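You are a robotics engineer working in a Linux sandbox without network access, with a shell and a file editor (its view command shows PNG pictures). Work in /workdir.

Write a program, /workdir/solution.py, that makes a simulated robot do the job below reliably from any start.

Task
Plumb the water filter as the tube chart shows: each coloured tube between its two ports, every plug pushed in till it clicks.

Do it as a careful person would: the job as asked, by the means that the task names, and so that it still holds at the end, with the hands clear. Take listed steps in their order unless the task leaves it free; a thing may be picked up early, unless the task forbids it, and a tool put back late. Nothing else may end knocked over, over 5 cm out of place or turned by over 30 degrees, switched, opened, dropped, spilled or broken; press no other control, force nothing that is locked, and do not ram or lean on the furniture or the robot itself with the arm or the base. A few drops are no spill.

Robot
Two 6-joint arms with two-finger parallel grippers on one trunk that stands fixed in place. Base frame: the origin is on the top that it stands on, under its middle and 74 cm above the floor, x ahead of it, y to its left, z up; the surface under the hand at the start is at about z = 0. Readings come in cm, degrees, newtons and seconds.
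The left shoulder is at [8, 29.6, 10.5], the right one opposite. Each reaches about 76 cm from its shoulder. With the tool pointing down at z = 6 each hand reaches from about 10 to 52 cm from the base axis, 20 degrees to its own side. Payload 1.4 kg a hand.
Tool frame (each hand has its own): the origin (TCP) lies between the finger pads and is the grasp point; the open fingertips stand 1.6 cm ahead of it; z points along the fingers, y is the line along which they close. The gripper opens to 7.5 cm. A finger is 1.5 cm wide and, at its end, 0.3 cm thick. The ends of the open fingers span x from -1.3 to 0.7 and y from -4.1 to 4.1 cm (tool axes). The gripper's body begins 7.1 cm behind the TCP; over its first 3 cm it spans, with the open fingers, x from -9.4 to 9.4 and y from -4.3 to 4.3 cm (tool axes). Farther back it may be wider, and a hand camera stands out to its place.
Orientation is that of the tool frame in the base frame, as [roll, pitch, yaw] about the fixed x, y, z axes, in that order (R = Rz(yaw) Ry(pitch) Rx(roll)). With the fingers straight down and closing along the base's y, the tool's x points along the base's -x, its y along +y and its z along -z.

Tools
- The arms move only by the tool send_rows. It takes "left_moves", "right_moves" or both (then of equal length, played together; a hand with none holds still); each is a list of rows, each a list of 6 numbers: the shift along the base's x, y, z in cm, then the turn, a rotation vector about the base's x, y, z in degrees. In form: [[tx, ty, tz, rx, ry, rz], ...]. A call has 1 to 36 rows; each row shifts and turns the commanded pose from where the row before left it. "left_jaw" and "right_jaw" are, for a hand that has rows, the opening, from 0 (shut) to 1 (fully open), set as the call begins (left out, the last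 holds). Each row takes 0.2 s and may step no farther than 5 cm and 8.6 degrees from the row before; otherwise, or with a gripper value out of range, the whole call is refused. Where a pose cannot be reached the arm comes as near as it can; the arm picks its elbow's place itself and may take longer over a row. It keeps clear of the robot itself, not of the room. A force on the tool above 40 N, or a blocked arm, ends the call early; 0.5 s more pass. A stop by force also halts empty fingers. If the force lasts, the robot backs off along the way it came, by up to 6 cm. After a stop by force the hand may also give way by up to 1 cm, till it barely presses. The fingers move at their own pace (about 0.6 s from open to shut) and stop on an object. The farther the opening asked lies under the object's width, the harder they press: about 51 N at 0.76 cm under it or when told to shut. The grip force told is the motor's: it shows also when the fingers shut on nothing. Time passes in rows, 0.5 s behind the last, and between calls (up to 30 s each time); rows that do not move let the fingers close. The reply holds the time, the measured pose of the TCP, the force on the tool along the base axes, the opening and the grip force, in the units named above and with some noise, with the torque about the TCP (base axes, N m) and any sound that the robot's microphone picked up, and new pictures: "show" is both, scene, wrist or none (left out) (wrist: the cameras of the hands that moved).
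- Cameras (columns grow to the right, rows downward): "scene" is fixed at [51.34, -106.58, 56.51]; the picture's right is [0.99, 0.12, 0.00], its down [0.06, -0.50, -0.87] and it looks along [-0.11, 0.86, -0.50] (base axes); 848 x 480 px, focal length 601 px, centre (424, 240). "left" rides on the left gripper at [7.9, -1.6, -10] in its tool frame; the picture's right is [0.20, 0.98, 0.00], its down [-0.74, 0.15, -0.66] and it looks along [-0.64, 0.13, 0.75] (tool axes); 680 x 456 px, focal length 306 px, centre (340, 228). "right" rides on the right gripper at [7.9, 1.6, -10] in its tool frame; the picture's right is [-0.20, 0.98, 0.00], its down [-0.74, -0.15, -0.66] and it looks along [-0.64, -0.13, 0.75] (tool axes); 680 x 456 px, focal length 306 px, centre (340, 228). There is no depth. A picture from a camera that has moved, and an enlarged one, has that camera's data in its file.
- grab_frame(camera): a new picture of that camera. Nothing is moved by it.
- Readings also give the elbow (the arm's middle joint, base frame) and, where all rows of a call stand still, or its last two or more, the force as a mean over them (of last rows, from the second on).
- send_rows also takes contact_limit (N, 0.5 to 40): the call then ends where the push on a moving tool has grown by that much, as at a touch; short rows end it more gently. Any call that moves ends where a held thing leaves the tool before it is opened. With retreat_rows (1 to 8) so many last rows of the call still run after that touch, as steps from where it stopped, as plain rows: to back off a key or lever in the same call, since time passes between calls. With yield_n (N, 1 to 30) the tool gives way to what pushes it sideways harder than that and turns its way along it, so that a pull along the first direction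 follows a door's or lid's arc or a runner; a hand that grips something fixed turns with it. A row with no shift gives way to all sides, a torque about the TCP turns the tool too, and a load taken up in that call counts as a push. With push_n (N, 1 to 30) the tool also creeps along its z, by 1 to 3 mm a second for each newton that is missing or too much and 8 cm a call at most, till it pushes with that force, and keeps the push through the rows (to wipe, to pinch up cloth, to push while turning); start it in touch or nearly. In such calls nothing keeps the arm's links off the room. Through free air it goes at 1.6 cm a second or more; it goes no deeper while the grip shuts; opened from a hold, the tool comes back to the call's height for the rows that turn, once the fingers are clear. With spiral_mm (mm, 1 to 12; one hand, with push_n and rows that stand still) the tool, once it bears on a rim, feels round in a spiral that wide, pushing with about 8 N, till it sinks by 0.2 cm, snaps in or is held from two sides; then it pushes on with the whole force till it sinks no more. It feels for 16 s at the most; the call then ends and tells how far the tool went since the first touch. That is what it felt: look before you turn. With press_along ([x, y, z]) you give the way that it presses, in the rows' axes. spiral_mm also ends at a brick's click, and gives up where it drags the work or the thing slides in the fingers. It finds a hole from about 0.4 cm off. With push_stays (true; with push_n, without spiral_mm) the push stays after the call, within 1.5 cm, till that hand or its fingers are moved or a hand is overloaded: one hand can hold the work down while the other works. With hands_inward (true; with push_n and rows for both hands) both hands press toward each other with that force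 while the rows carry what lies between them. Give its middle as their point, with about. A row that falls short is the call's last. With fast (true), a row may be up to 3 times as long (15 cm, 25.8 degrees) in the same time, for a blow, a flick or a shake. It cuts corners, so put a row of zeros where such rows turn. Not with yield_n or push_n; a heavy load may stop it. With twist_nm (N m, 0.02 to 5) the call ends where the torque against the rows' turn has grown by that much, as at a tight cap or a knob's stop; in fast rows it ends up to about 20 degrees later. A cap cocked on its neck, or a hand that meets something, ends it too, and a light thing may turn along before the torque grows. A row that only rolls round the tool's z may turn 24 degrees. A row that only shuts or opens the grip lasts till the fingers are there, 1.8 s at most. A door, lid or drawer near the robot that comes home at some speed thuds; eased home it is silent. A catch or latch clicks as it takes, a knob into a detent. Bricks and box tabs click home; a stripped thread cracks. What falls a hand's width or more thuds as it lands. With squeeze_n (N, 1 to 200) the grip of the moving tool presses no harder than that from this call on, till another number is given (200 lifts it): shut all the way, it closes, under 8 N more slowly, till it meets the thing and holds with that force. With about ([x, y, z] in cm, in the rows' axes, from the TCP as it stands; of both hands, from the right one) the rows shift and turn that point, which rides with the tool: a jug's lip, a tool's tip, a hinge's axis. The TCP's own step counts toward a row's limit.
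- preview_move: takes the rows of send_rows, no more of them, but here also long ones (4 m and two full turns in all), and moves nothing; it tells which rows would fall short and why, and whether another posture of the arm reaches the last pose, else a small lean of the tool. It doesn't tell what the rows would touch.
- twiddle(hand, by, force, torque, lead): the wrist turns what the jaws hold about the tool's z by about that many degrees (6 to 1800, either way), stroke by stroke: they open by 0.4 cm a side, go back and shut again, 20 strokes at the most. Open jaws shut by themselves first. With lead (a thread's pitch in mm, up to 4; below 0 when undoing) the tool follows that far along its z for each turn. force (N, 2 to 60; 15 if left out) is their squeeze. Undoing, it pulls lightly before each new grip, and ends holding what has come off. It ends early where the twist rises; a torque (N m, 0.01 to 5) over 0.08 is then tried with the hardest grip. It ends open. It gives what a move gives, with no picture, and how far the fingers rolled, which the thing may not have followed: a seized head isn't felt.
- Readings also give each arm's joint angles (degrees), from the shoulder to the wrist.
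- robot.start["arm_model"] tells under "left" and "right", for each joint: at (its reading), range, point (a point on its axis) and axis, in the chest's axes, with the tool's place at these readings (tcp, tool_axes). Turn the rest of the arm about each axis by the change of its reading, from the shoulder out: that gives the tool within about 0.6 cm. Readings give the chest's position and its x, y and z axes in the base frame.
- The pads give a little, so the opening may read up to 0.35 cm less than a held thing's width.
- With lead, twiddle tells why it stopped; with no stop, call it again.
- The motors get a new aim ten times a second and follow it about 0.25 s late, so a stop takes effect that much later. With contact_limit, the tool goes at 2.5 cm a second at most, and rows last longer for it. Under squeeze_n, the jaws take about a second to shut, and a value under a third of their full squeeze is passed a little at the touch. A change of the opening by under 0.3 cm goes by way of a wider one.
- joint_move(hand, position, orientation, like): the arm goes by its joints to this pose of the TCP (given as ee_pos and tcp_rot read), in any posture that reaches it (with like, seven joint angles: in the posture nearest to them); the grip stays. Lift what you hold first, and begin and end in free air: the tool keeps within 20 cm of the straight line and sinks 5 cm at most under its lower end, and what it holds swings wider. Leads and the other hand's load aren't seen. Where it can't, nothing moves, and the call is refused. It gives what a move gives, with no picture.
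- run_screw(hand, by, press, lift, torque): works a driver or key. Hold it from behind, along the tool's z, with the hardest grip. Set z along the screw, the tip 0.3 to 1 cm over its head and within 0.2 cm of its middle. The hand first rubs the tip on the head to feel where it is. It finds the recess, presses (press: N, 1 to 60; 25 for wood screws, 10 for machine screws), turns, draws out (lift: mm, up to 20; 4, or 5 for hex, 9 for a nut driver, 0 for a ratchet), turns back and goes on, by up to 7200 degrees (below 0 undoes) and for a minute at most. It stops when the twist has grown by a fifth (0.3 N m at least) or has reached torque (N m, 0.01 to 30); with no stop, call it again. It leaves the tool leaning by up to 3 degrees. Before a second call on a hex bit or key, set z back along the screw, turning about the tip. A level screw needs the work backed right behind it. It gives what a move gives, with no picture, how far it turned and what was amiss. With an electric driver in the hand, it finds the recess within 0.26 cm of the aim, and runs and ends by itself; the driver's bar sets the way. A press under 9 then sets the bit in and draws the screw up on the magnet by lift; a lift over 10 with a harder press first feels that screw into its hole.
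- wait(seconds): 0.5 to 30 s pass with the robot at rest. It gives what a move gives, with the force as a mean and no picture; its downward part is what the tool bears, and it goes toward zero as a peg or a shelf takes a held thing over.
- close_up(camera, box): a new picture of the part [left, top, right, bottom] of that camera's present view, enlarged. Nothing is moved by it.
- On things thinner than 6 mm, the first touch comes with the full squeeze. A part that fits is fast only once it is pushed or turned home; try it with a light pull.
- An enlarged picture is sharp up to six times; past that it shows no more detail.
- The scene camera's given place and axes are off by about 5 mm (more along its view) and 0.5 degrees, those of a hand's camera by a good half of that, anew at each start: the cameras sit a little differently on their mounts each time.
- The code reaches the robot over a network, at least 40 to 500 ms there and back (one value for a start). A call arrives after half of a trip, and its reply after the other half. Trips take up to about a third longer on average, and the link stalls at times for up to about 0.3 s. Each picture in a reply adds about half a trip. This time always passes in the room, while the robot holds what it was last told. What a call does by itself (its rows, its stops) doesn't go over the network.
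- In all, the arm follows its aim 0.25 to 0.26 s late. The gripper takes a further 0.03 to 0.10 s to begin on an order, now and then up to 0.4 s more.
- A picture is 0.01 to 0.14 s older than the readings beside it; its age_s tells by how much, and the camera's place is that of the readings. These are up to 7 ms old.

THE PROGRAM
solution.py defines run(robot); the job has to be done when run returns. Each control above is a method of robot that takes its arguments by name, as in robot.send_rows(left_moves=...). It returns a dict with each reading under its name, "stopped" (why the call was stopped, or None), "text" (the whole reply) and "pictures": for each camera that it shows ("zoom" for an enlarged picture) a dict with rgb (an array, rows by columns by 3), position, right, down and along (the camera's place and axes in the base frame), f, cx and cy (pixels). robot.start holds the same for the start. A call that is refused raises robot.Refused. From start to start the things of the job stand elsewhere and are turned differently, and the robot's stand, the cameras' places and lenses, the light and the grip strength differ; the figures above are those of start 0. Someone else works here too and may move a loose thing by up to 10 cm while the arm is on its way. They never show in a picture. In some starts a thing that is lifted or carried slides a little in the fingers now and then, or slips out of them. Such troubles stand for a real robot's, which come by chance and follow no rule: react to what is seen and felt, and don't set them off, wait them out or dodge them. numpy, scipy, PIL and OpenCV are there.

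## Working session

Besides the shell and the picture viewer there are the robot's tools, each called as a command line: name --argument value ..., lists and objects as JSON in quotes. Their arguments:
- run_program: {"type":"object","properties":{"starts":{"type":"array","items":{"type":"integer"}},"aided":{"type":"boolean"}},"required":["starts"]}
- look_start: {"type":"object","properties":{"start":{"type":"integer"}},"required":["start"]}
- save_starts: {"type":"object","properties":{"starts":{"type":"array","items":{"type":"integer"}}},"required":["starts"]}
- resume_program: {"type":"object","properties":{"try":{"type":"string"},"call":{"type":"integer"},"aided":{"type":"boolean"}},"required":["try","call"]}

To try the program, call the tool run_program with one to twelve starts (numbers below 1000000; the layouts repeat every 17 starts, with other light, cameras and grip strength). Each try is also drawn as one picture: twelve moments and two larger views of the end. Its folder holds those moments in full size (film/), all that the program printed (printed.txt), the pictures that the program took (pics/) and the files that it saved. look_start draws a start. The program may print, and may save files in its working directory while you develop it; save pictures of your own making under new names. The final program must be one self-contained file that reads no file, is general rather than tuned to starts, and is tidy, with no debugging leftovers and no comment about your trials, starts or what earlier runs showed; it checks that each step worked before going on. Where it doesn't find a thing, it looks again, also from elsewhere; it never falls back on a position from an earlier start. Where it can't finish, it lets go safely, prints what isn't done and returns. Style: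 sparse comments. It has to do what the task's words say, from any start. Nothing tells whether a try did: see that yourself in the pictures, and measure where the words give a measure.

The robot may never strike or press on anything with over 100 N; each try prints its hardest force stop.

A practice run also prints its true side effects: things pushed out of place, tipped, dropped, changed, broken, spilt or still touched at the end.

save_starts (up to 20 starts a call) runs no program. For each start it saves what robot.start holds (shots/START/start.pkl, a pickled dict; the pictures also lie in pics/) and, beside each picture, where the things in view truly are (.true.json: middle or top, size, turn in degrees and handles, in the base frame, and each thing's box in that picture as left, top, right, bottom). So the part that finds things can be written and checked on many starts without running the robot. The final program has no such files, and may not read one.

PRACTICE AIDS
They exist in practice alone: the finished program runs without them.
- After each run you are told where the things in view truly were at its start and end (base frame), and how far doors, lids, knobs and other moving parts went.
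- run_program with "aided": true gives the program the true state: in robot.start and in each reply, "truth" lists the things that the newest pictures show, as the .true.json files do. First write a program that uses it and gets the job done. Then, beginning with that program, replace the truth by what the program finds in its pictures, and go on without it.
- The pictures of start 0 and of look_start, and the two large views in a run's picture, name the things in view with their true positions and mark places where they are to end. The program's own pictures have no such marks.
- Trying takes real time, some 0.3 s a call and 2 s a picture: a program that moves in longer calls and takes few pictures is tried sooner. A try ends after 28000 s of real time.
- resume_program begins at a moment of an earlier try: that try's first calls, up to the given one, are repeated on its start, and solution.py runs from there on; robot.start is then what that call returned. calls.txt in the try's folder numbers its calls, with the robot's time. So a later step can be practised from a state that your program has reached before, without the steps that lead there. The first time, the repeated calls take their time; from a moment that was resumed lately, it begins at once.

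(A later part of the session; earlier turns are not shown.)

View /workdir/runs/038_start125/film.png

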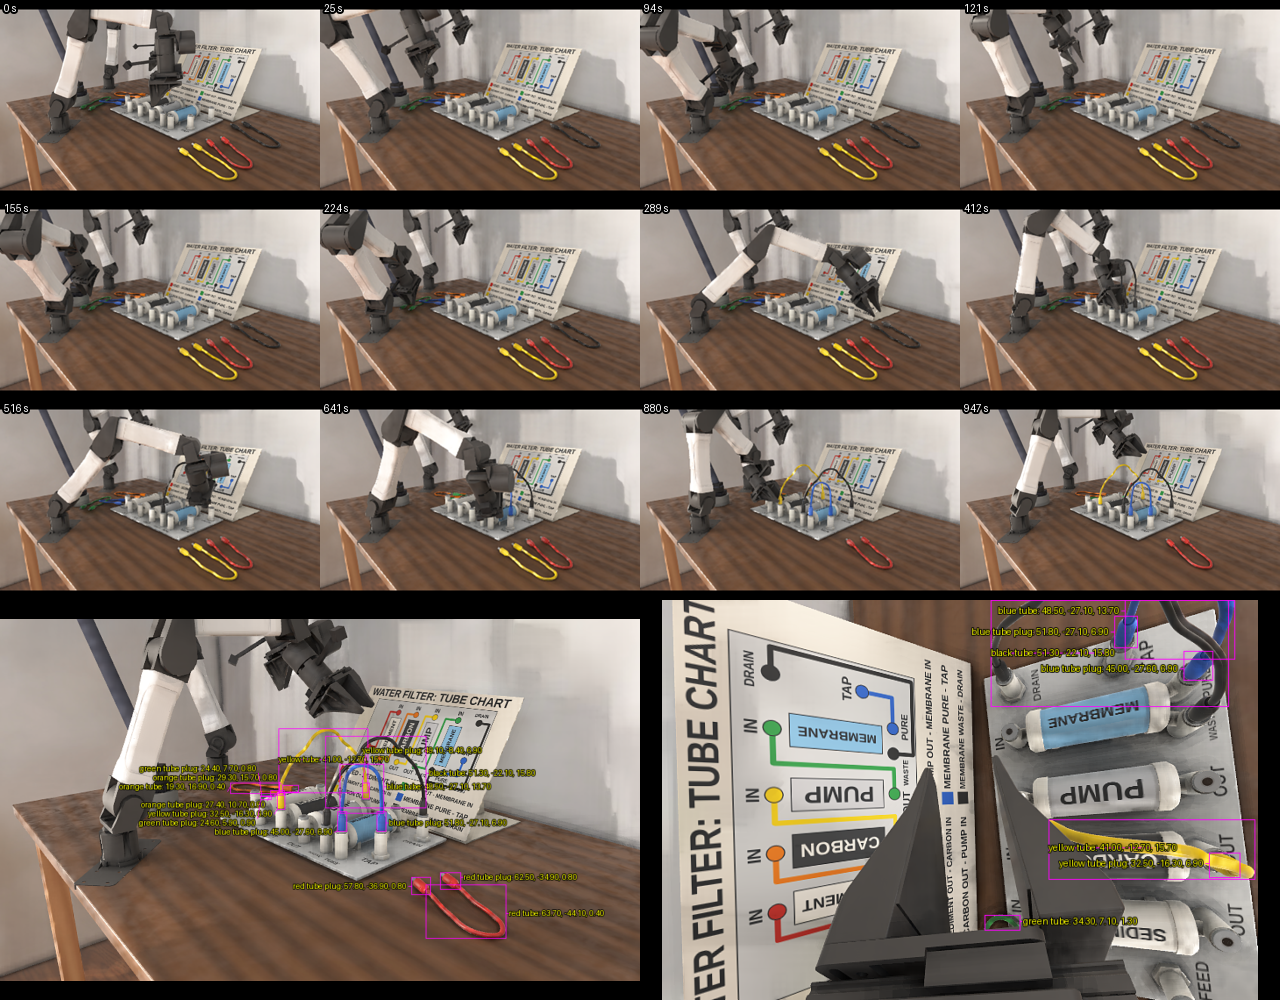

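```bash
cd /workdir; cat parts/p1_geometry.py | sed -n 1,197p; cat parts/p3_room.py
```

```text
"""Plumbs the water filter as its tube chart shows.

The right arm calibrates itself on the filter's ports. For each tube it then picks one plug
at a slant (turning the tube on the table first if need be), pushes it into its port, and
takes the other plug, which hangs beside it, to the second port. Units: cm, degrees, newtons.
"""
import copy

import cv2
import numpy as np
from scipy import ndimage
from scipy.optimize import least_squares
from scipy.sparse.csgraph import dijkstra
from scipy.spatial import ConvexHull
from scipy.spatial.transform import Rotation

UP = np.array([0., 0., 1.])

# The arms
SHOULDER = {'left': np.array([6., 30., 10.5]), 'right': np.array([6., -30., 10.5])}
UPPER, FORE, FORE_ANGLE = 26.4, np.hypot(24.5, 6.0), np.degrees(np.arctan2(6.0, 24.5))
WRIST, TOOL_X, TOOL_Z = 7.4, 4.4, 16.63
Q_LOW = np.array([-140., -70, 24, -88, 2, -118])
Q_HIGH = np.array([140., 118, 175, 88, 178, 118])
STIFFNESS = np.array([80., 80, 80, 10, 10, 10])  # N m per radian
JAW = 7.5
PARKED = np.array([-5., -22, 88, 85, 90, 0])

# The filter, in its own frame: origin under its middle, x away from the labels' reader
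PORT_TOP = 6.1
PORTS = {
    'FEED': (-5.02, 17.73), 'SEDIMENT OUT': (-8.5, 11.16), 'CARBON OUT': (-8.5, 4.16),
    'PUMP OUT': (-8.5, -2.84), 'WASTE': (-8.5, -8.93), 'PURE': (-8.5, -12.73),
    'TAP': (-3.5, -17.43), 'DRAIN': (8.5, -17.43), 'MEMBRANE IN': (8.5, -10.83),
    'PUMP IN': (8.5, -2.84), 'CARBON IN': (8.5, 4.16), 'SEDIMENT IN': (8.5, 11.16)}
PORT_NAMES = list(PORTS)
PORT_XYZ = np.array([(*PORTS[name], PORT_TOP) for name in PORT_NAMES])
BOARD_HALF = np.array([12.5, 20.5, 0.5])
CARTRIDGES = np.array([11.16, 4.16, -2.84, -10.83])
CARTRIDGE_HEIGHT, CARTRIDGE_RADIUS, CARTRIDGE_HALF, PORT_RADIUS = 3.3, 2.5, 6.5, 1.05

# A plug is given by the middle of its body and its axis toward the stem
PLUG_RADIUS, PLUG_FRONT, PLUG_TIP, PLUG_REAR = 0.75, 1.15, 2.65, -1.95
TUBE_RADIUS, U_WIDTH = 0.32, 5.2
BESIDE, ON_CREST, LOW = 4.3, 8.5, 7.5  # where the free plug of a half plugged tube rests: aside, and heights

# The chart, in its own frame: origin under the middle of its lower edge
CHART_HALF, CHART_HEIGHT, CHART_LEAN = 21.2, 30.2, 29.0


def unit(v):
    v = np.asarray(v, float)
    return v / np.maximum(np.linalg.norm(v, axis=-1, keepdims=True), 1e-12)


def norm(v):
    return np.linalg.norm(v, axis=-1)


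def heading(degrees):
    a = np.radians(degrees)
    return np.stack([np.cos(a), np.sin(a), np.zeros_like(a)], -1)


def azimuth(v):
    return np.degrees(np.arctan2(v[..., 1], v[..., 0]))


def angle(a, b):
    return np.degrees(np.arccos(np.clip((unit(a) * unit(b)).sum(-1), -1, 1)))


def wrap(degrees):
    return (degrees + 180) % 360 - 180


def turn(v):
    """Rotation matrices for rotation vectors."""
    v = np.asarray(v, float)
    return Rotation.from_rotvec(np.radians(v.reshape(-1, 3))).as_matrix().reshape(v.shape + (3,))


def turn_vector(R):
    return np.degrees(Rotation.from_matrix(R).as_rotvec())


def turn_onto(a, b):
    return turn(unit(np.cross(a, b)) * angle(a, b)[..., None])


def pose(R, p):
    R, p = np.asarray(R, float), np.asarray(p, float)
    T = np.zeros(np.broadcast_shapes(R.shape[:-2], p.shape[:-1]) + (4, 4))
    T[..., :3, :3], T[..., :3, 3], T[..., 3, 3] = R, p, 1
    return T


def nudge(v):
    return pose(turn(v[3:]), v[:3])


def flat_pose(x, y, yaw):
    return pose(turn([0, 0, yaw]), [x, y, 0])


def shifted(T, d):
    return pose(T[..., :3, :3], T[..., :3, 3] + d)


def inverse(T):
    R = np.swapaxes(T[..., :3, :3], -1, -2)
    return pose(R, -(R @ T[..., :3, 3:])[..., 0])


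def apply(T, points):
    """Points (k, 3) or one point, moved by one pose or by each of many."""
    points = np.asarray(points, float)
    moved = points @ np.swapaxes(T[..., :3, :3], -1, -2)
    return moved + (T[..., None, :3, 3] if T.ndim > 2 and points.ndim > 1 else T[..., :3, 3])


def grid(*axes):
    return [g.ravel() for g in np.meshgrid(*axes, indexing='ij')]


def in_parts(function, values, size=250):
    return np.concatenate([function(part) for part in np.array_split(values, 1 + len(values) // size)])


def links(hand, q):
    """Shoulder, elbow, forearm root, wrist and wrist centre, and the tool's pose."""
    q = np.radians(np.asarray(q, float))
    out = heading(np.degrees(q[..., 0]))
    side = np.cross(UP, out)

    def ray(a):
        return np.sin(a)[..., None] * out + np.cos(a)[..., None] * UP

    bend, pitch = q[..., 1] + q[..., 2], q[..., 1] + q[..., 2] + q[..., 3]
    shoulder = SHOULDER[hand] + 2 * out
    elbow = shoulder + UPPER * ray(q[..., 1])
    root = elbow + 6 * ray(bend - np.pi / 2)
    wrist = root + 24.5 * ray(bend)
    centre = wrist + WRIST * ray(pitch)
    s, c = np.sin(q[..., 4:5]), np.cos(q[..., 4:5])
    z = s * ray(pitch) + c * side
    x = np.cos(q[..., 5:6]) * ray(pitch + np.pi / 2) + np.sin(q[..., 5:6]) * (s * side - c * ray(pitch))
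    T = pose(np.stack([x, np.cross(z, x), z], -1), centre + TOOL_X * x + TOOL_Z * z)
    return (shoulder, elbow, root, wrist, centre, ray(pitch - np.pi / 2)), T


def forward(hand, q):
    return links(hand, q)[1]


def joints(hand, T):
    """Joint angles (elbow up, signs as on the right arm) for tool poses; nan where out of reach."""
    x, z = T[..., :3, 0], T[..., :3, 2]
    w = T[..., :3, 3] - TOOL_X * x - TOOL_Z * z - SHOULDER[hand]
    q1 = np.arctan2(w[..., 1], w[..., 0])
    c, s = np.cos(q1), np.sin(q1)
    z_out, z_side = c * z[..., 0] + s * z[..., 1], c * z[..., 1] - s * z[..., 0]
    x_out, x_side = c * x[..., 0] + s * x[..., 1], c * x[..., 1] - s * x[..., 0]
    pitch = np.arctan2(z_out, z[..., 2]) % (2 * np.pi)
    lean = np.arcsin(np.clip(z_side, -1, 1))
    along = np.sin(pitch) * x_out + np.cos(pitch) * x[..., 2]
    roll = np.arctan2(x_side * np.cos(lean) - along * np.sin(lean),
                      np.cos(pitch) * x_out - np.sin(pitch) * x[..., 2])
    r = np.hypot(w[..., 0], w[..., 1]) - 2 - WRIST * np.sin(pitch)
    h = w[..., 2] - WRIST * np.cos(pitch)
    with np.errstate(invalid='ignore'):
        bend = np.arccos((r * r + h * h - UPPER ** 2 - FORE ** 2) / (2 * UPPER * FORE))
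    q2 = np.arctan2(r, h) - np.arctan2(FORE * np.sin(bend), UPPER + FORE * np.cos(bend))
    q3 = bend + np.radians(FORE_ANGLE)
    return np.degrees(np.stack([q1, q2, q3, pitch - q2 - q3, np.pi / 2 - lean, roll], -1))


def sprung(q, point, wrench):
    """The right arm's aims at which its joints' springs bear a force and a torque (N cm) at a point of the tool."""
    here, moved = forward('right', q)[..., None, :, :], forward('right', q[..., None, :] + 0.01 * np.eye(6))
    twist = moved[..., :3, :3] @ np.swapaxes(here[..., :3, :3], -1, -2)
    motion = np.concatenate([apply(moved, point) - apply(here, point), twist[..., [2, 0, 1], [1, 2, 0]]], -1)
    return q - np.degrees(motion @ wrench / np.radians(1) / STIFFNESS)


def joint_room(q):
    return np.nan_to_num(np.minimum(q - Q_LOW, Q_HIGH - q), nan=-99).min(-1)


def tool_axes(axis, closing, theta):
    """The tool's axes when a plug along `axis` lies theta degrees from its z toward its x."""
    y = unit(closing - (closing * axis).sum(-1, keepdims=True) * axis)
    t = np.radians(theta)[..., None]
    z = np.cos(t) * axis - np.sin(t) * np.cross(y, axis)
    return np.stack([np.cross(y, z), np.broadcast_to(y, z.shape), z], -1)


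def finger_spheres(gap):
    """Spheres (x, y, z, radius, margin) that fill the two fingers, in the tool's axes."""
    spots = [(0.15, 1.25, 0.35), (0.35, 0.4, 0.4), (-0.8, 0.45, 0.4), (0.25, -0.7, 0.5), (-1.3, -0.7, 0.5)]
    spots += [(x, -2.0, 0.7) for x in (0.05, -1.1, -2.1)] + [(x, -3.7, 1.0) for x in (-0.2, -1.8, -3.4)]
    spots += [(x, -5.8, 1.3) for x in (-0.5, -2.5, -4.4, -6.2, -8.0)]
    return np.array([(x, side * (gap / 2 + r - 0.1), z, r, 0.4 * r - 0.14) for x, z, r in spots for side in (-1, 1)])


HAND = np.array([(x, y, -8.4, 1.6, 0.4) for x in (-0.6, -3.1, -5.5, -7.9) for y in (-3, -1, 1, 3)]
                + [(-8.8, y, -7.7, 0.7, 0.4) for y in np.linspace(-3.8, 3.8, 7)]
                + [(-8.6, y, -5.3, 0.7, 0.4) for y in np.linspace(-3, 3, 6)]
                + [(-4.4, 0, z, 3.2, 0.5) for z in (-11, -13.8, -16.6)]
                + [(x, 0.8, -12, 0.7, 0.2) for x in (0.5, 2, 3.5, 5, 6.5)] + [(8.6, 1.6, -11, 1.7, 0.2)])
MARKS = np.array([(0, 0, 1), (8.6, 1.6, -11), (-9, 0, -6)])  # the fingertips, the camera and the heel


def body_spheres(hand, q, tool, gap):
    """Centres, radii and margins of spheres that fill the hand and the arm."""
    (shoulder, elbow, root, wrist, centre, outward), _ = links(hand, q)
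    fixed = np.concatenate([finger_spheres(gap), HAND])
    arm = [centre - 6.4 * outward, centre - 3.2 * outward, (wrist + centre) / 2 - 4 * outward, elbow, root]
    arm += [wrist + k * (root - wrist) for k in (0, 0.2, 0.4, 0.6, 0.8)]
    arm += [elbow + k * (shoulder - elbow) for k in (0.2, 0.4)]
    return (np.concatenate([apply(tool, fixed[:, :3]), np.stack(arm, -2)], -2),
            np.r_[fixed[:, 3], [3.3] * len(arm)], np.r_[fixed[:, 4], [0.8] * len(arm)])


def own_room(q, centres, radii):
    """How far the right hand keeps from its own upper arm and foot, and the wrist from the first joint's axis."""
    shoulder, elbow, _, _, wrist, _ = links('right', q)[0]
    hand, upper = centres[:, :-9], (elbow - shoulder)[:, None]
    t = np.clip(((hand - shoulder[:, None]) * upper).sum(-1) / UPPER ** 2, 0, 1)
    room = np.minimum(norm(hand - shoulder[:, None] - t[..., None] * upper) - 3.5,
                      np.maximum(norm(hand[..., :2] - SHOULDER['right'][:2]) - 5.5, hand[..., 2] - 16)) - radii[:-9]
    return np.minimum(room.min(1), ((wrist - shoulder) * heading(q[:, 0])).sum(1) - 2)


def rod_distance(points, parts):
    """Each point's distance from the nearest rod."""
    points, parts = np.asarray(points, np.float32), np.asarray(parts, np.float32)
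    a, d = parts[:, :3], parts[:, 3:6] - parts[:, :3]
    length = np.maximum((d * d).sum(1), 1e-6)
    along = points @ d.T - (a * d).sum(1)
    t = np.clip(along / length, 0, 1)
    square = (points * points).sum(1)[:, None] - 2 * points @ a.T + (a * a).sum(1) + t * (t * length - 2 * along)
    return (np.sqrt(np.maximum(square, 0)) - parts[:, 6]).min(1)


def cylinder_distance(radial, axial):
    return np.hypot(np.maximum(radial, 0), np.maximum(axial, 0)) + np.minimum(np.maximum(radial, axial), 0)


def rods(line, radius):
    """A polyline as rows of (start, end, radius)."""
    line = np.asarray(line, float)
    return np.c_[line[:-1], line[1:], np.broadcast_to(radius, len(line) - 1)]


def move_rods(T, parts):
    parts[:, :6] = apply(T, parts[:, :6].reshape(-1, 3)).reshape(-1, 6)


class Room:
    """What the right arm has to keep clear of."""

    def __init__(self, cal, parked):
        self.cal, self.chart = cal, None
        centres, radii, _ = body_spheres('left', parked, forward('left', parked), 0)
        keep = radii > 1.5
        self.robot = np.concatenate([
            np.c_[centres, centres, radii + 1][keep][12:], rods([(0, 0, 0), (0, 0, 4)], 9),
            rods([(0, 0, 8), (-18, 0, 70)], 6.5), rods([(6, 30, 0), (6, 30, 22)], 6),
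            *[rods([(x, y - 8.5, -1), (x, y + 8.5, -1)], 2.6) for x in (4, 8) for y in (-30, 30)]])
        self.tubes, self.plugged, self.table = {}, set(), None
        self.mishaps = []  # poses of the tool at which something went wrong

    def across(self, bearing):
        """Directions that are given from the filter's x."""
        return heading(bearing + azimuth(self.cal.board[:3, 0]))

    def filter_rods(self):
        board = self.cal.board
        parts = [rods(apply(board, [(x, y, 0), (x, y, PORT_TOP - 1.1)]), 1.15) for x, y in PORTS.values()]
        parts += [rods(apply(board, [(x, y, CARTRIDGE_HEIGHT) for x in (-4.9, 4.9)]), 2.4) for y in CARTRIDGES]
        parts += [rods(apply(board, PORT_XYZ[k] + [[0, 0, 0], [0, 0, 2.2]]), 0.85) for k in self.plugged]
        return np.concatenate(parts)

    def span_table(self):
        """Takes the table to reach at least as far as the things that stand and lie on it."""
        corners = [apply(self.cal.board, np.stack(grid([-12.5, 12.5], [-20.5, 20.5], [0]), 1)),
                   apply(self.chart, np.stack(grid([0, 10], [-CHART_HALF, CHART_HALF], [0]), 1)),
                   [(2, -40, 0), (2, 40, 0), (-4, 0, 0)], *[v[:, :3] for v in self.tubes.values()]]
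        self.table = ConvexHull(np.concatenate(corners)[:, :2]).equations

    def overhang(self, points):
        return (points[..., :2] @ self.table[:, :2].T + self.table[:, 2]).max(-1)

    def firm_distance(self, points, table=True):
        """How far each point is from the nearest firm thing."""
        flat = points.reshape(-1, 3)
        local = apply(inverse(self.cal.board), flat)
        x, y, z = local.T
        ports = np.hypot(x[:, None] - PORT_XYZ[:, 0], y[:, None] - PORT_XYZ[:, 1])
        crest = np.hypot(abs(y[:, None] - CARTRIDGES).min(1), z - CARTRIDGE_HEIGHT)
        plugs = ports[:, list(self.plugged)].min(1, initial=99)
        out = np.min([rod_distance(flat, self.robot), (abs(local) - BOARD_HALF).max(1), z + 99 * (not table),
                      cylinder_distance(crest - CARTRIDGE_RADIUS, abs(x) - CARTRIDGE_HALF),
                      cylinder_distance(ports.min(1) - PORT_RADIUS, z - PORT_TOP),
                      cylinder_distance(plugs - PLUG_RADIUS, z - PORT_TOP - 3)], 0)
        if self.chart is not None:
            x, y, z = apply(inverse(self.chart), flat).T
            lean = np.radians(CHART_LEAN)
            face = z * np.sin(lean) - x * np.cos(lean)
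            top = z - CHART_HEIGHT * np.cos(lean)
            out = np.minimum(out, np.maximum(np.maximum(face, top), abs(y) - CHART_HALF) - 0.5)
            out = np.minimum(out, 14 - x)
        return out.reshape(points.shape[:-1])

    def tube_distance(self, points, ignore=()):
        parts = [v for name, v in self.tubes.items() if name not in ignore]
        if not parts:
            return np.full(points.shape[:-1], 99.0)
        return rod_distance(points.reshape(-1, 3), np.concatenate(parts)).reshape(points.shape[:-1])

    def distance(self, points, ignore=()):
        """How far each point is from all that stands or lies on the table."""
        return np.minimum(self.firm_distance(points, False), self.tube_distance(points, ignore))

    def clearances(self, q, gap, ignore=(), load=None):
        """The least room, beyond the margins, to firm things and to tubes in each of the postures q."""
        q = np.atleast_2d(q)
        out = np.full((len(q), 2), -9.0)
        valid = np.isfinite(q).all(1)
        for part in np.array_split(np.flatnonzero(valid), 1 + valid.sum() // 20) if valid.any() else ():
            tool = self.cal.tool(q[part])
            centres, radii, margins = body_spheres('right', q[part], tool, gap)
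            out[part, 0] = np.minimum((self.firm_distance(centres) - radii - margins).min(1),
                                      own_room(q[part], centres, radii))
            out[part, 1] = (self.tube_distance(centres, ignore) - radii - margins).min(1)
            if load is not None:
                out[part, 1] = np.minimum(out[part, 1], self.distance(load(tool), ignore).min(1) - 1)
        return out

    def clearance(self, q, gap, ignore=(), load=None):
        return self.clearances(q, gap, ignore, load).min(1)

    def waypoints(self, ends, count, height):
        """Postures over the two ends of a way, and others scattered between and above them."""
        up, back = grid([5., 11, 18], [0., 7])
        tools = self.cal.tool(ends)[:, None]
        raised = self.cal.reading(shifted(tools, up[:, None] * UP - back[:, None] * tools[..., :3, 2] * [1, 1, 0]))
        rng = np.random.default_rng(count)
        mix = np.clip(rng.choice([0, 0.5, 1], (count, 1)) + rng.normal(0, 0.25, (count, 6)), 0, 1)
        scatter = rng.normal([0, -14, -8, 0, 0, 0], [12, 15, 15, 15, 15, 15], (count, 6))
        scatter *= rng.uniform(0.6, 1.5, (count, 1))
        scatter += height * rng.uniform([0, 0, 0, 0, 0, -1], 1, (count, 6)) * [0, -15, -50, 40, 0, 60]
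        nodes = np.r_[raised.reshape(-1, 6), ends[0] + mix * (ends[1] - ends[0]) + scatter]
        return np.clip(nodes[np.isfinite(nodes).all(1)], Q_LOW + 5, Q_HIGH - 5)

    def route(self, start, goal, gap, load=None):
        """Postures from start to goal, joined by free straight lines in the joints; or None.

        Where there is no other way, a tube may be brushed near the two ends.
        """
        ends = np.array([start, goal])
        least, places = self.clearance(ends, gap, (), load) - 0.3, apply(self.cal.tool(ends), MARKS)

        def free(q):
            away = norm(apply(self.cal.tool(q), MARKS)[:, None] - places).max(2)
            firm, soft = self.clearances(q, gap, (), load).T
            wanted = np.minimum(margin, (least + 0.1 * margin * np.maximum(away - 3, 0)).min(1))
            return np.minimum(firm, soft + brush * (away.min(1) < 22)) >= wanted

        def obstacle(a, b):
            line = joint_line(a, b, 2.5)
            for q in (line[k::4] for k in (2, 0, 1, 3) if k < len(line)):
                blocked = q[~free(q)]
                if len(blocked):
                    return blocked[len(blocked) // 2]
            return None

        for margin, count, height, brush in ((2, 140, 0, 0), (1.6, 200, 0.8, 0), (1, 300, 0.3, 1.5), (0.8, 360, 1, 4)):
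            if obstacle(start, goal) is None:
                return ends
            nodes = self.waypoints(ends, count, height)
            way = shortest_way(np.r_[ends, nodes[free(nodes)]], obstacle, count)
            if way is not None:
                return way
        return None


def shortest_way(nodes, obstacle, tries):
    """From the first posture to the second by way of the others.

    Only the steps that are wanted get tested; those that pass near an obstacle met before are put off.
    """
    weights, tested = np.array([1.3, 1.5, 1.5, 1, 1, 1]), set()
    steps = (nodes - nodes[:, None]) * weights
    cost, square = norm(steps) + 12, (steps ** 2).sum(2) + 1e-9
    for _ in range(tries):
        length, before = dijkstra(cost, indices=1, return_predecessors=True)
        if np.isinf(length[0]):
            break
        way = [0]
        while way[-1] != 1:
            way.append(before[way[-1]])
        for a, b in zip(way, way[1:]):
            q = None if (a, b) in tested else obstacle(nodes[a], nodes[b])
            if q is not None:
                toward = (q - nodes) * weights
                along = np.einsum('abk,ak->ab', steps, toward)
                t = np.clip(along / square, 0, 1)
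                miss = (toward ** 2).sum(1)[:, None] + t * (t * square - 2 * along)
                cost += 20 * np.exp(-miss / 25 ** 2)
                cost[a, b] = cost[b, a] = np.inf
                break
            tested.add((a, b))
        else:
            return nodes[way]
    return None


def joint_line(a, b, step):
    return np.linspace(a, b, 2 + int(abs(b - a).max() / step))
```

```bash
cd /workdir; cat parts/p4_arm.py; cat parts/p6_plan.py
```

```text
class Setback(Exception):
    """A step didn't work out."""


class Arm:
    """Moves the right arm by true poses and takes its pictures."""

    def __init__(self, robot):
        self.robot, self.state = robot, robot.start
        self.cal = Calibration('right', inverse(reading_pose(self.state, 'right'))
                               @ camera_pose(self.state['pictures']['right']))
        self.room = Room(self.cal, PARKED)
        self.clicks, self.popped, self.aim = 0, False, None

    def posture(self, hand='right'):
        return joints(hand, reading_pose(self.state, hand))

    @property
    def tool(self):
        return self.cal.tool(self.posture())

    @property
    def gap(self):
        return self.state['right_grip_width']

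    @property
    def force(self):
        return self.state.get('right_mean force', self.state['right_wrist_force'])

    def send(self, poses, hand='right', start=None, rest=2, gap=None, **options):
        """Goes through these poses, given as they would be read; tells whether it was stopped."""
        poses = [reading_pose(self.state, hand) if start is None else start, *poses]
        if not np.isfinite(poses).all():
            raise Setback('a pose is out of reach')
        rows = []
        for a, b in zip(poses, poses[1:]):
            step = np.r_[b[:3, 3] - a[:3, 3], turn_vector(b[:3, :3] @ a[:3, :3].T)]
            parts = 1 + int(max(norm(step[:3]) / 4.9, norm(step[3:]) / 8.5))
            rows += [(step / parts).tolist()] * parts
        rows += [[0.0] * 6] * rest
        if gap is not None:
            options[hand + '_jaw'] = gap / JAW
        for k in range(0, len(rows), 36):
            try:
                self.state = self.robot.send_rows(**{hand + '_moves': rows[k:k + 36]}, **options)
            except self.robot.Refused as refusal:
                raise Setback(f'a move was refused: {refusal}') from refusal
            heard = ' '.join(line for line in self.state['text'].splitlines() if line.startswith('heard'))
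            self.clicks += 'snap' in heard
            self.popped |= 'pop' in heard
            if self.state['stopped'] or 'out of reach' in self.state['text']:
                break
        return bool(self.state['stopped'])

    def follow(self, postures, hand='right', **options):
        poses = []
        for a, b in zip(postures, postures[1:]):
            T = forward(hand, np.linspace(a, b, 21))
            length = 20 * max(norm(np.diff(T[:, :3, 3], axis=0)).max() / 4.6,
                              norm(turn_vector(T[1:, :3, :3] @ np.swapaxes(T[:-1, :3, :3], 1, 2))).max() / 8.0)
            n = int(length) + 4
            speed = np.minimum(np.minimum(np.arange(1, n + 1), np.arange(n, 0, -1)), 3)
            poses.append(forward(hand, a + (np.cumsum(speed) / speed.sum())[:, None] * (b - a)))
        return self.send(np.concatenate(poses), hand, **options)

    def travel(self, goal, gap=None, load=None):
        """Goes to a posture on a free way."""
        if not np.isfinite(goal).all():
            raise Setback('a pose is out of reach')
        width = self.gap if gap is None else max(gap, self.gap)
        for _ in range(2):
            way = self.room.route(self.posture(), goal, width, load)
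            if way is None:
                raise Setback('no free way')
            if self.follow(way, gap=gap):
                raise Setback('the arm was stopped on its way')
            if norm(apply(self.tool, MARKS) - apply(self.cal.tool(goal), MARKS)).max() < 4:
                return
        raise Setback('the arm fell short')

    def slide(self, *goals, step=1.5, **options):
        """Goes straight through true poses."""
        lines = [pose_line(a, b, step)[1:] for a, b in zip((self.tool, *goals), goals)]
        q = self.cal.reading(np.concatenate(lines))
        if joint_room(q).min() < -4:
            raise Setback('a pose is out of reach')
        if self.send(forward('right', q), **options):
            raise Setback('the hand was stopped')

    def settle(self, goal, point=(0, 0, 0), tries=4):
        """Works off what the soft joints leave over at a point of the tool."""
        for _ in range(tries):
            if norm((apply(self.tool, point) - apply(goal, point)) * [1, 1, 0.5]) < 0.1 or self.force[2] > 6:
                break
            self.slide(goal)

    def press(self, point, *stages):
        """Goes through stages (pose, downward push, rows), bearing with a point of the tool on a firm thing.

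        The force comes from the joints' springs. Each call goes on from the aim of the one before;
        a first stage of no rows sets that aim.
        """
        aims = [self.aim]
        for T, force, rows in stages:
            aim = sprung(self.cal.reading(T), point, np.array([0, 0, force, 0, 0, 0]))
            aims = aims + list(np.linspace(aims[-1], aim, rows + 1)[1:]) if rows else [aim]
        self.aim, aims = aims[-1], forward('right', np.array(aims))
        if self.send(aims[1:], start=aims[0]):
            raise Setback('the hand was stopped at a port')
        if 'out of reach' in self.state['text']:
            wrench = np.r_[self.force, 100 * np.array(self.state['right_torque'])]
            self.aim = sprung(self.posture(), np.zeros(3), wrench)

    def sink(self):
        """Lowers the hand straight down as far as it has room."""
        poses = shifted(self.tool, -np.arange(1, self.tool[2, 3])[:, None] * UP)
        q = self.cal.reading(poses)
        free = np.cumprod((self.room.clearance(q, self.gap) > 0.3) & (joint_room(q) > 0)).sum()
        if free:
            self.send(forward('right', q[1:free:2]), contact_limit=8)

    def back_off(self):
        """Takes a short step to where the hand has room."""
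        here = self.tool
        steps = np.array([back * here[:3, k] + up * UP for k in (0, 2) for back in (0, -3, -6) for up in (0, 3, 6)]
                         + [back * unit(here[:3, 2] * [1, 1, 0]) + up * UP for back in (-4, -8) for up in (1, 4)])
        q = self.cal.reading(shifted(here, np.linspace(0.25, 1, 4)[:, None] * steps[:, None]))
        room = self.room.clearance(q.reshape(-1, 6), self.gap).reshape(-1, 4)
        rating = np.minimum(room[:, -1], 2) + np.minimum(room, 0).mean(1) - 0.05 * norm(steps)
        best = np.where(joint_room(q).min(1) > -2, rating, -99).argmax()
        if best:
            self.send(forward('right', q[best]))

    def grip(self, gap, **options):
        self.send([], rest=3, gap=gap, **options)
        return self.gap

    def view(self, picture):
        q = joints('right', camera_pose(picture) @ inverse(self.cal.given_mount))
        view = View(picture, self.cal.tool(q) @ self.cal.mount, q, self.gap)
        hide_fingers(view, self.cal.tool(q))
        return view

    def look(self):
        return self.view(self.robot.grab_frame(camera='right')['pictures']['right'])

    def close_up(self, point, half):
        """An enlarged picture of what lies within `half` of a point."""
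        lens = self.robot.start['pictures']['right']
        view = View(lens, self.tool @ self.cal.mount)
        rows = np.clip(half * view.f / norm(point - view.camera[:3, 3]), view.size[1] / 12, view.size[1] / 2)
        reach = rows * view.size / view.size[1]
        middle = np.clip(view.project(point), reach, view.size - reach)
        box = [int(round(k)) for k in np.r_[middle - reach, middle + reach]]
        return self.view(self.robot.close_up(camera='right', box=box)['pictures']['zoom'])


def pose_line(a, b, step):
    shift, twist = b[:3, 3] - a[:3, 3], turn_vector(b[:3, :3] @ a[:3, :3].T)
    t = np.linspace(0, 1, 2 + int(max(norm(shift), norm(twist) / 3) / step))[:, None]
    return pose(turn(t * twist) @ a[:3, :3], a[:3, 3] + t * shift)


def hide_fingers(view, tool):
    half = view.gap / 2
    edge = [(0.55, 1.6, 0.25), (-0.3, 1.6, 0.25), (-1.3, 0.5, 0.45), (0.75, 0, 0.55)]
    root = [(0.75, -1.5, 1.1), (-2.3, -1.5, 1.1)]
    base = [(0.75, -5, 2.7), (0.75, -6.2, 2.8), (-9.2, -4.8, 2.7), (-9.2, -6.2, 2.8)]
    for side in (-1, 1):
        for outline in (edge + root, root + base):
            view.hide(apply(tool, [(x, side * (half + t * k), z) for x, z, t in outline for k in (0, 1)]), view.f / 200)
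    wide = max(4.5, half + 2.9)
    view.hide(apply(tool, np.stack(grid([0.9, -9.2], [-wide, wide], [-6.0, -9.5]), 1)), view.f / 100)


SLANT, PLUMB = np.float64(-41), np.float64(90)
OPEN, AJAR, NARROW, LIFT = 3.4, 3.0, 2.6, 12.0
FIRST, SECOND = (3.5, 3.9), (1.5, 3.0)  # how far over and behind its port a first and a second plug arrive
STEM = PLUG_TIP - PLUG_FRONT
FINGERTIPS = np.array([(x, y, 1.6) for x in (0.55, -0.3) for y in (-0.85, 0.85)])
BEARINGS = np.arange(0, 360, 10.)


def usual_grip(theta):
    """A plug's middle and axis in the tool's axes; one that can be pushed in is held by its rear."""
    t = np.radians(theta)
    axis, pad = np.stack([np.sin(t), 0 * t, np.cos(t)], -1), np.array([0.05, 0, 1.0])
    return pad + ((abs(theta) < 55) * (1.3 - axis @ pad))[..., None] * axis, axis


def slant_of(grip):
    return np.degrees(np.arctan2(grip[1][..., 0], grip[1][..., 2]))


def grip_of(tool, middle, axis):
    """How the fingers hold a plug that they have closed on."""
    return apply(inverse(tool), middle) * [1, 0, 1], unit(axis @ tool[:3, :3] * [1, 0, 1])


def holding(grip, middle, axis, closing):
    """Tool poses that bring a held plug to a place, with the fingers closing along a direction."""
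    R = tool_axes(axis, closing, slant_of(grip))
    return pose(R, middle - (R @ grip[0][..., None])[..., 0])


def spun(axis, theta, spin):
    """The line of closing that is level, with the fingers pointing down, when spin is 0."""
    across = unit(np.cross(axis, UP) + [1e-6, 0, 0]) * np.sign(theta)[..., None]
    spin = np.radians(spin)[..., None]
    return np.cos(spin) * across + np.sin(spin) * np.cross(axis, across)


def grasps(middle, axis, theta, spin=0.0):
    T = holding(usual_grip(theta), middle, axis, spun(axis, theta, spin))
    return shifted(T, np.maximum(0.1 - apply(T, FINGERTIPS)[..., 2].min(-1), 0)[..., None] * UP)


def drawn_back(T, axis, back, up):
    """The tool moved away from a plug, across its axis."""
    return shifted(T, np.asarray(back)[..., None] * np.cross(axis, T[..., :3, 1]) + np.asarray(up)[..., None] * UP)


def u_line(middle, axis, side, length):
    """Points along a tube in its rest shape, from one plug's tip round to the other's."""
    back = np.array([-PLUG_TIP, 2, length / 2, length - 2, length, length - 2, length / 2, 2, -PLUG_TIP])
    across = U_WIDTH * np.array([0, 0, 0, 0, 0.5, 1, 1, 1, 1])
    return middle[..., None, :] - back[:, None] * axis[..., None, :] + across[:, None] * side[..., None, :]


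def hanging_line(middle, axis, side, length):
    """The like for a tube that is held by one plug; its far half hangs from the bend, down to the table."""
    bend = middle + length * unit(-axis - 0.27 * norm(axis[..., :2])[..., None] * UP)
    leg = unit(0.9 * axis - UP)
    line = np.stack([middle + PLUG_TIP * axis, middle - 2 * axis, (4 * middle - length * axis + 2 * bend) / 6, bend,
                     *(bend + 4.2 * side + k * leg for k in (2, length / 2, length, length + 4.5))], -2)
    return np.maximum(line, [-999, -999, PLUG_RADIUS])


def densify(line, parts=3):
    steps = np.arange((line.shape[-2] - 1) * parts + 1) / parts
    return np.maximum(1 - abs(steps[:, None] - np.arange(line.shape[-2])), 0) @ line


def plug_rod(middle, axis):
    return rods([middle + 0.9 * axis, middle - 0.8 * axis], PLUG_RADIUS)


def arch_rods(a, b, axis, length):
    """The space in and under a tube from an upright plug at a to a plug at b, whose end makes the last two rods."""
    span = (b - a) * [1, 1, 0]
    rise = np.sqrt(max(length ** 2 - 0.2 * norm(span) ** 2, 16))
    level = np.array([[0.4], [0.6], [0.82], [1]])
    lean = -axis * [1, 1, 0] * 0.25 / max(norm(axis[:2]), 0.25)
    middle = (a + b) / 2 + rise * (level * UP + level ** 1.3 * lean)
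    half = np.array([[0.44], [0.36], [0.22], [0.02]]) * span + np.array([[0.3], [0.6], [1.1], [0.4]]) * unit(span)
    return np.concatenate([rods([a, *(middle - half), *(middle + half)[::-1]], 0.7),
                           np.c_[middle - half, middle + half, np.full(4, 0.3)][:3],
                           rods([middle[0] + half[0], b], 0.5), plug_rod(b, axis)])


def ease(room, poses, gap, ignore=(), enough=36, bonus=0.0, spare=4):
    """How comfortable each sequence of tool poses is: about 1 at best, below -5 if it is not possible.

    The most promising ones are tried till enough are found.
    """
    q = room.cal.reading(poses)
    limber = np.minimum(joint_room(q).min(-1) - spare, 12) / 20
    for T in room.mishaps:
        bonus = bonus - 0.5 * (norm(apply(poses[:, 0], MARKS) - apply(T, MARKS)).max(1) < 3.5)
    order = np.argsort(-limber - bonus)
    order, rated = order[limber[order] > 0][:300], np.full(len(q), -9.0)
    for part in np.array_split(order, 1 + len(order) // 20):
        firm, soft = room.clearances(q[part].reshape(-1, 6), gap, ignore).reshape(q[part].shape[:2] + (2,)).min(1).T
        roomy = 1.5 * np.minimum(firm, 0.2) + 0.3 * np.minimum(soft, 0.6) + 0.4 * np.minimum(soft + 0.6, 0)
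        rated[part] = np.where(firm < -0.25, -9, limber[part] + roomy)
        if (rated > 0).sum() >= enough:
            break
    return rated + bonus


def port_ease(room, port, grip, colour, hover, spare=4):
    """The ease of pushing a held plug into a port and leaving it, for each bearing."""
    seated = holding(grip, port + PLUG_FRONT * UP, -UP, room.across(BEARINGS))
    high = hover[0] + STEM
    poses = [drawn_back(seated, -UP, back, up) for back, up in ((0, 0), (0, high), (hover[1], high), (4, 1))]
    aims = sprung(np.nan_to_num(room.cal.reading(seated)), grip[0] + PLUG_TIP * grip[1], np.array([0, 0, 23, 0, 0, 0]))
    centres, radii, _ = body_spheres('right', aims, forward('right', aims), 1.3)
    strain = np.minimum(own_room(aims, centres, radii) - 1.5, joint_room(aims) / 3)
    return ease(room, np.stack(poses, 1), 2.2, (colour,), bonus=0.25 * np.clip(strain, -4, 0), spare=spare)


def withdrawal(T, axis, back, early, late, parts):
    """Poses by which the hand draws back from a standing plug, rising at once or toward the end."""
    return np.stack([drawn_back(T, axis, back * part, early * (1 - np.exp(-back * part / 1.4)) + late * part ** 2)
                     for part in parts], -3)


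def way_out(room, T, axis, gap):
    """The best such way that ends clear of the tubes."""
    back, early, late = grid([4., 5.5, 7, 9], [0., 1, 2, 3.2], [0.5, 2, 4])
    poses = withdrawal(T, axis, back, early, late, (0.1, 0.2, 0.35, 0.5, 0.7, 1))
    q = room.cal.reading(poses)
    free = room.clearances(q.reshape(-1, 6), gap).reshape(q.shape[:2] + (2,))
    rated = (5 * np.minimum(free[..., 0], 0.5).mean(1) + 3 * np.minimum(free[..., 0].min(1), 0)
             + 0.5 * np.minimum(free[..., 1], 0).mean(1) + np.minimum(free[:, -1].min(1), 1.2)
             - 0.05 * np.hypot(back, early + late) + 0.5 * np.minimum(joint_room(q).min(1) - 3, 0))
    return poses[rated.argmax()]


def lift_of(plug):
    return max(PORT_TOP + PLUG_TIP + SECOND[0] - plug[0][2], 0.8) * UP


def way_up(room, T, plug):
    """Poses that lift a hanging plug. From a low one the hand first draws its camera out of the tube's loop."""
    for back in (3.5, 2.5, 1.5) if plug[0][2] < LOW else ():
        for rise in (0.4, 1.4, 2.4):
            way = drawn_back(T, plug[1], back * np.array([0.5, 1, 1]), [0.6 * rise, rise, max(lift_of(plug)[2], rise)])
            q, front = room.cal.reading(way), spine(way[:, :3, 3] - T[:3, 3] + plug[0], plug[1], [0.8, 2.3])
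            free = min(room.clearances(q, 1.3)[:, 0].min(), (room.firm_distance(front) - [PLUG_RADIUS, 0.35]).min())
            if free > 0 and joint_room(q).min() > 2:
                return way[1:]
    return [shifted(T, lift_of(plug))]


def setting_down(plug, goal):
    """The move that bears a plug's tip on that of a goal, and turns its axis most of the way."""
    R = turn_onto(plug[1], unit(0.4 * plug[1] + 0.6 * goal[1]))
    return pose(R, goal[0] + PLUG_TIP * goal[1] - 0.45 * UP - R @ (plug[0] + PLUG_TIP * plug[1]))


def second_grasp(room, colour, seat, plug, length, ends, move=np.eye(4)):
    """The best way to take a hanging plug to a port, whose ease is given for each slant, or else through a move.

    Gives its rating, the slant and spin of the grasp, and the bearing at the port.
    """
    room = copy.copy(room)
    room.tubes = {**room.tubes, colour: np.r_[arch_rods(seat, *plug[:2], length)[:-2], plug_rod(seat, -UP)]}
    theta, spin = grid(list(ends), BEARINGS)
    T = grasps(plug[0], plug[1], theta, spin)
    twist = angle(T[:, None, :3, 1] * [1, 1, 0], room.across(BEARINGS))
    then = np.array([ends[t] for t in theta]) - (twist / 90) ** 2
    way = withdrawal(T, plug[1], 5., np.clip(7.8 - plug[0][2], 0, 3), 1., (0, 0.2, 0.45, 1))
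    low = plug[0][2] < LOW
    # At a steep slant the hand's camera bears on the tube's bend, and a plug with nothing under it gives way
    risk = np.maximum(theta + 37, 0) / 25 * (1 + (T[:, :3, 1] @ (seat - plug[0]) > -1)) * (1 + 2 * low)
    rated = ease(room, np.concatenate([way, np.stack([shifted(T, lift_of(plug)), move @ T], 1)], 1), AJAR, enough=40,
                 bonus=then.max(1) - abs(theta + 40) / 100 - risk - 0.3 * low)
    k = rated.argmax()
    return rated[k], theta[k], spin[k], BEARINGS[then[k].argmax()]


def end_ease(room, port, other, colour):
    """The ease of a second port for each slant; a long tube from a port behind the hand would bend round its body."""
    behind = ramp(angle(room.across(BEARINGS - 90), (other - port) * [1, 1, 0]), 70, 40) * (norm(other - port) > 10)
    return {theta: port_ease(room, port, usual_grip(theta), colour, SECOND) - behind * (4.8 + theta / 10)
            for theta in np.arange(-45, -14, 5.)}


def perch(room, seat, away):
    """The nearest place where the free plug beside a seated one stands firm, pointing into a cartridge.

    Gives its middle, and the shift of its tip from where that would hang.
    """
    crests = apply(room.cal.board, np.stack(grid(np.arange(-5.25, 5.3, 0.25), CARTRIDGES, [0]), 1))
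    shifts = 0.85 * (crests - seat - 3.58 * away) * [1, 1, 0]
    middles = (seat + 4.1 * away + 0.76 * shifts) * [1, 1, 0] + ON_CREST * UP
    k = (norm(shifts) + 9 * (norm((middles - seat)[:, :2]) < 3.9)).argmin()
    return middles[k], shifts[k]


def rest_place(room, seat, away, length):
    """Where that plug is to rest, and the shift that lands it there; no shift if it is left to hang."""
    middle, shift = perch(room, seat, away)
    if norm(shift) < min(2 * sag(length) - 1.4, 2.8):
        return middle, shift
    x, y, z = apply(inverse(room.cal.board), seat + BESIDE * away)
    off = y - CARTRIDGES[abs(CARTRIDGES - y).argmin()]
    return apply(room.cal.board, [x, y + np.sign(off) * max(3 - abs(off), 0) * (abs(x) < 6.8), z - sag(length)]), None


def other_rests(room, seat, away, length):
    """The places where it may be instead: on either side of the nearest cartridge, or on it."""
    x, y, z = apply(inverse(room.cal.board), seat + BESIDE * away)
    crest = CARTRIDGES[abs(CARTRIDGES - y).argmin()]
    beside = [(x, crest + side * np.sign(y - crest), z - sag(length)) for side in (3.1, -3.1)]
    return [*apply(room.cal.board, beside), perch(room, seat, away)[0]]


def detour_rating(room, colour, seat, away, length, ends):
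    """The rating for standing a low plug on a cartridge, and taking it from there."""
    middle, shift = perch(room, seat, away)
    if norm(shift) > 4.4:
        return -3
    return max(second_grasp(room, colour, seat, (middle, leaning(seat, away, middle)), length, ends)[0] - 1.2, -3)


def first_ports(room, colour, ports, length):
    """For either side (along the tool's y) that the other plug may be on: a rating, a port and a bearing."""
    places, grip = apply(room.cal.board, PORT_XYZ[ports]), usual_grip(SLANT)
    ends, best = [end_ease(room, *pair, colour) for pair in (places, places[::-1])], {}
    for k in (0, 1):
        seat, first = places[k] + PLUG_FRONT * UP, port_ease(room, places[k], grip, colour, FIRST)
        for side in (1, -1):
            aways = side * room.across(BEARINGS)
            rests = [rest_place(room, seat, away, length) for away in aways]
            crowd = room.tube_distance(densify(u_line(seat, -UP, aways, length)), (colour,)).min(1)
            rated = (first + 0.3 * np.minimum(crowd - 2, 0) - (angle(aways, places[1 - k] - places[k]) / 80) ** 2
                     - [0 if shift is None else 0.08 * shift @ shift for _, shift in rests])
            promise = rated + [0.35 * rest[2] for rest, _ in rests]
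            for j in [j for j in np.argsort(-promise)[:3] if rated[j] > max(best.get(side, (0,))[0] - 2.2, -2)]:
                rest, shift = rests[j]
                then = second_grasp(room, colour, seat, (rest, leaning(seat, aways[j], rest)), length, ends[1 - k])[0]
                if shift is not None:
                    landing = holding(grip, seat + shift + (STEM + 0.6) * UP, -UP, side * aways[j])
                    then += max(min(ease(room, landing[None, None], 1.3, (colour,), spare=2)[0], 0), -3)
                elif then < 1.2:
                    then = max(then, detour_rating(room, colour, seat, aways[j], length, ends[1 - k]))
                best[side] = max(best.get(side, (-9,)), (rated[j] + then, ports[k], BEARINGS[j]))
    return best


def plumbing_order(room, tubes):
    """The hand works best from the side where no tube stands yet, so it goes outward from the best first tube."""
    tubes = sorted(tubes, key=lambda tube: -PORT_XYZ[tube.ports, 1].sum())
    seats = apply(room.cal.board, PORT_XYZ + PLUG_FRONT * UP)

    def rating(tube, done):
        then = copy.copy(room)
        then.plugged = {port for other in done for port in other.ports}
        then.tubes = {other.colour: arch_rods(*seats[other.ports], -UP, other.length) for other in done}
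        return max(first_ports(then, tube.colour, tube.ports, tube.length).values(), default=(-9,))[0]

    rightward = np.array([rating(tube, tubes[:k]) for k, tube in enumerate(tubes)])
    leftward = np.array([rating(tube, tubes[k + 1:]) for k, tube in enumerate(tubes)])
    others = np.cumsum(leftward) - leftward + rightward.sum() - np.cumsum(rightward)
    likely = np.argsort(-others - np.maximum(leftward, rightward))[:3]
    first = max(likely, key=lambda k: others[k] + rating(tubes[k], []))
    return tubes[first:] + tubes[:first][::-1]


def pick_ways(T, lift):
    return np.stack([T, shifted(T, 5 * UP), shifted(T, lift * UP)], -3)


def finger_room(plug, closing, others, gap):
    """The opening and the sideways shift that keep the fingers off other plugs."""
    sides = np.full(2, gap / 2)
    for other in others:
        offset = other[0] - plug[0]
        if abs(offset @ plug[1]) < 2.6:
            k = int(offset @ closing > 0)
            sides[k] = np.clip(abs(offset @ closing) / 2 - 0.15, 0.85, sides[k])
    return sides.sum(), (sides[1] - sides[0]) / 2 * closing


def places_to_lay(room, colour, length, side, start, theta):
    """Free places (midway between the plugs), directions, tool poses and ratings for a tube to be picked at a slant."""
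    x, y, yaw = grid(np.arange(-20, 75, 2.5), np.arange(-90, 35, 2.5), np.arange(0, 360, 10.))
    centre = np.stack([x, y, np.full_like(x, PLUG_RADIUS)], 1)
    keep = np.maximum(room.overhang(centre), room.overhang(centre - length * heading(yaw)) - 3) < 0
    keep[keep] = np.repeat(room.firm_distance(centre[::36], False) > 4, 36)[keep]
    centre, yaw = centre[keep], yaw[keep]
    for swing in (10, -10):
        middle = centre - side * U_WIDTH / 2 * heading(yaw + 90)
        q = in_parts(room.cal.reading, pick_ways(grasps(middle, heading(yaw + swing), theta), 9), 1000)
        keep = (joint_room(q).min(1) > 6) & ((theta == SLANT) | (abs(q[:, 0, 5]) < 70))
        centre, yaw, middle = centre[keep], yaw[keep], middle[keep]
    line = densify(u_line(middle, heading(yaw), side * heading(yaw + 90), length), 2)
    firm = in_parts(lambda part: room.firm_distance(part, False).min(1), line)
    soft = in_parts(lambda part: room.tube_distance(part, (colour,)).min(1), line)
    rated = 0.3 * (np.minimum(np.minimum(firm, soft + 0.5), 3.5) - 3.5)
    rated -= (norm(centre - start) + norm(centre - room.cal.board[:3, 3])) / 150
    picks = np.hstack([pick_ways(grasps(middle, heading(yaw + swing), theta), 9)[:, ::2] for swing in (10, -10)])
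    return [values[firm > 1.5] for values in (centre, yaw, picks, rated - (theta != SLANT))]


def lay_way(room, colour, grip, places):
    """The rating and the tool pose for laying down a tube; its other plug is on the grip's side grip[2]."""
    centre, yaw, picks, rated = (np.repeat(values, 3, 0) for values in places)
    theta, axis = slant_of(grip), heading(yaw)
    closing = spun(axis, theta, np.tile([0., -20, 20], len(places[0])))
    dip = np.radians(max(-SLANT - abs(theta), 0) if theta < 0 else max(60 - theta, 0))
    T = holding(grip, centre - grip[2] * U_WIDTH / 2 * spun(axis, theta, 0.0) + (0.15 + PLUG_TIP * np.sin(dip)) * UP,
                np.cos(dip) * axis - np.sin(dip) * UP, closing)
    T = shifted(T, np.maximum(0.25 - apply(T, FINGERTIPS)[..., 2].min(-1), 0)[:, None] * UP)
    ways, rated = pick_ways(T, LIFT), rated - 0.8 * abs(closing[:, 2])
    keep = joint_room(room.cal.reading(ways)).min(1) > 4
    if not keep.any():
        return -9, None
    rated = ease(room, np.concatenate([ways[keep], picks[keep]], 1), 2.6, (colour,), 12, rated[keep])
    return rated.max(), T[keep][rated.argmax()]


def lies_flat(plug):
    return abs(plug[1][2]) < 0.2 and plug[0][2] < 1.5


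def pick_options(room, colour, plugs):
    """Ways to take a plug of a free tube: rating, side of the other plug, plug, slant, spin, skew, other plugs.

    A lying plug may be taken at a skew; the closing fingers then turn it.
    """
    options = []
    for plug in plugs:
        others = [other for other in plugs if other is not plug] or [(room.tubes[colour][:, :3].mean(0),)]
        for low, high in ((60, 95), (100, 115), (120, 135), (-130, -100), (-95, -75), (-70, -15), (SLANT, SLANT)):
            theta, spin, skew = grid(np.arange(low, high + 1, 5.), np.arange(-180, 180, 7.5), np.arange(-40, 41, 10.))
            keep = (skew == 0) | (abs(spin) < 25) & (abs(theta) > 70) & lies_flat(plug)
            theta, spin, skew = theta[keep], spin[keep], skew[keep]
            T = grasps(plug[0], turn(skew[:, None] * UP) @ plug[1], theta, spin)
            askew = abs(T[:, 2, 1]) + np.maximum(T[:, 2, 2] + 0.3, 0)
            bonus = -3 * askew - abs(skew) / 60 - abs(abs(theta) - 90) / 150 + 0.1 * min(plug[2] - 0.6, 0)
            rated = ease(room, pick_ways(T, 9)[askew < 0.7], NARROW, (colour,), 5, bonus[askew < 0.7])
            if rated.size and rated.max() > -5:
                k = np.flatnonzero(askew < 0.7)[rated.argmax()]
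                side = np.sign(T[k, :3, 1] @ (others[0][0] - plug[0]))
                options.append((rated.max(), side, plug, theta[k], spin[k], skew[k], others))
    return sorted(options, key=lambda option: -option[0])


def turning_pick(room, colour, options, places):
    """The best of these ways to take a tube that lets it be laid at one of the places; or None."""
    best, choice = -5, None
    for option in options:
        if option[0] + 0.5 > best:
            rating = option[0] + lay_way(room, colour, (*usual_grip(option[3]), option[1]), places)[0]
            best, choice = (rating, option) if rating > best else (best, choice)
    return choice


def vantage(room, now, gap, points, slopes, distances, apart=(), ignore=(), wide=False):
    """A posture near `now` from which the hand's camera sees these points, and not as the eyes `apart` do.

    With wide, they may lie toward a side of the picture.
    """
    bearing, slope, distance = grid(np.arange(0, 360, 15.), slopes, distances)
    toward = -(np.sin(np.radians(slope))[:, None] * heading(bearing) + np.cos(np.radians(slope))[:, None] * UP)
    eyes = points.mean(0) - distance[:, None] * toward
    sight = points[:, None, None] + np.arange(1.5, 18)[:, None] * unit(eyes - points[:, None])[:, :, None]
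    cost = 200 * ramp(room.distance(sight, ignore).min(2), 0.6, 0).mean(0) + 3 * (distance - min(distances))
    for eye in apart:
        cost += 8 * np.maximum(55 - angle(toward, points.mean(0) - eye), 0)
    k, roll, aside = grid(np.arange(len(eyes)), np.arange(0, 360, 20.), [0, -0.5, 0.5] if wide else [0])
    R = turn(toward[k] * roll[:, None]) @ turn_onto(unit([0, -0.36, 1] + aside[:, None] * [1, 0.1, 0]), toward[k])
    q = in_parts(room.cal.reading, pose(R, eyes[k]) @ inverse(room.cal.mount), 2000)
    order = np.flatnonzero(joint_room(q) > 6)
    order = order[np.argsort((cost[k] + norm((q - now) * [1.5, 1, 1, 1, 1, 0.7]))[order])][:1500]
    for part in np.array_split(order, 1 + len(order) // 30):
        good = room.clearance(q[part], gap) > 2
        if good.any():
            return q[part[good.argmax()]]
    raise Setback('there is no place to look from')
```

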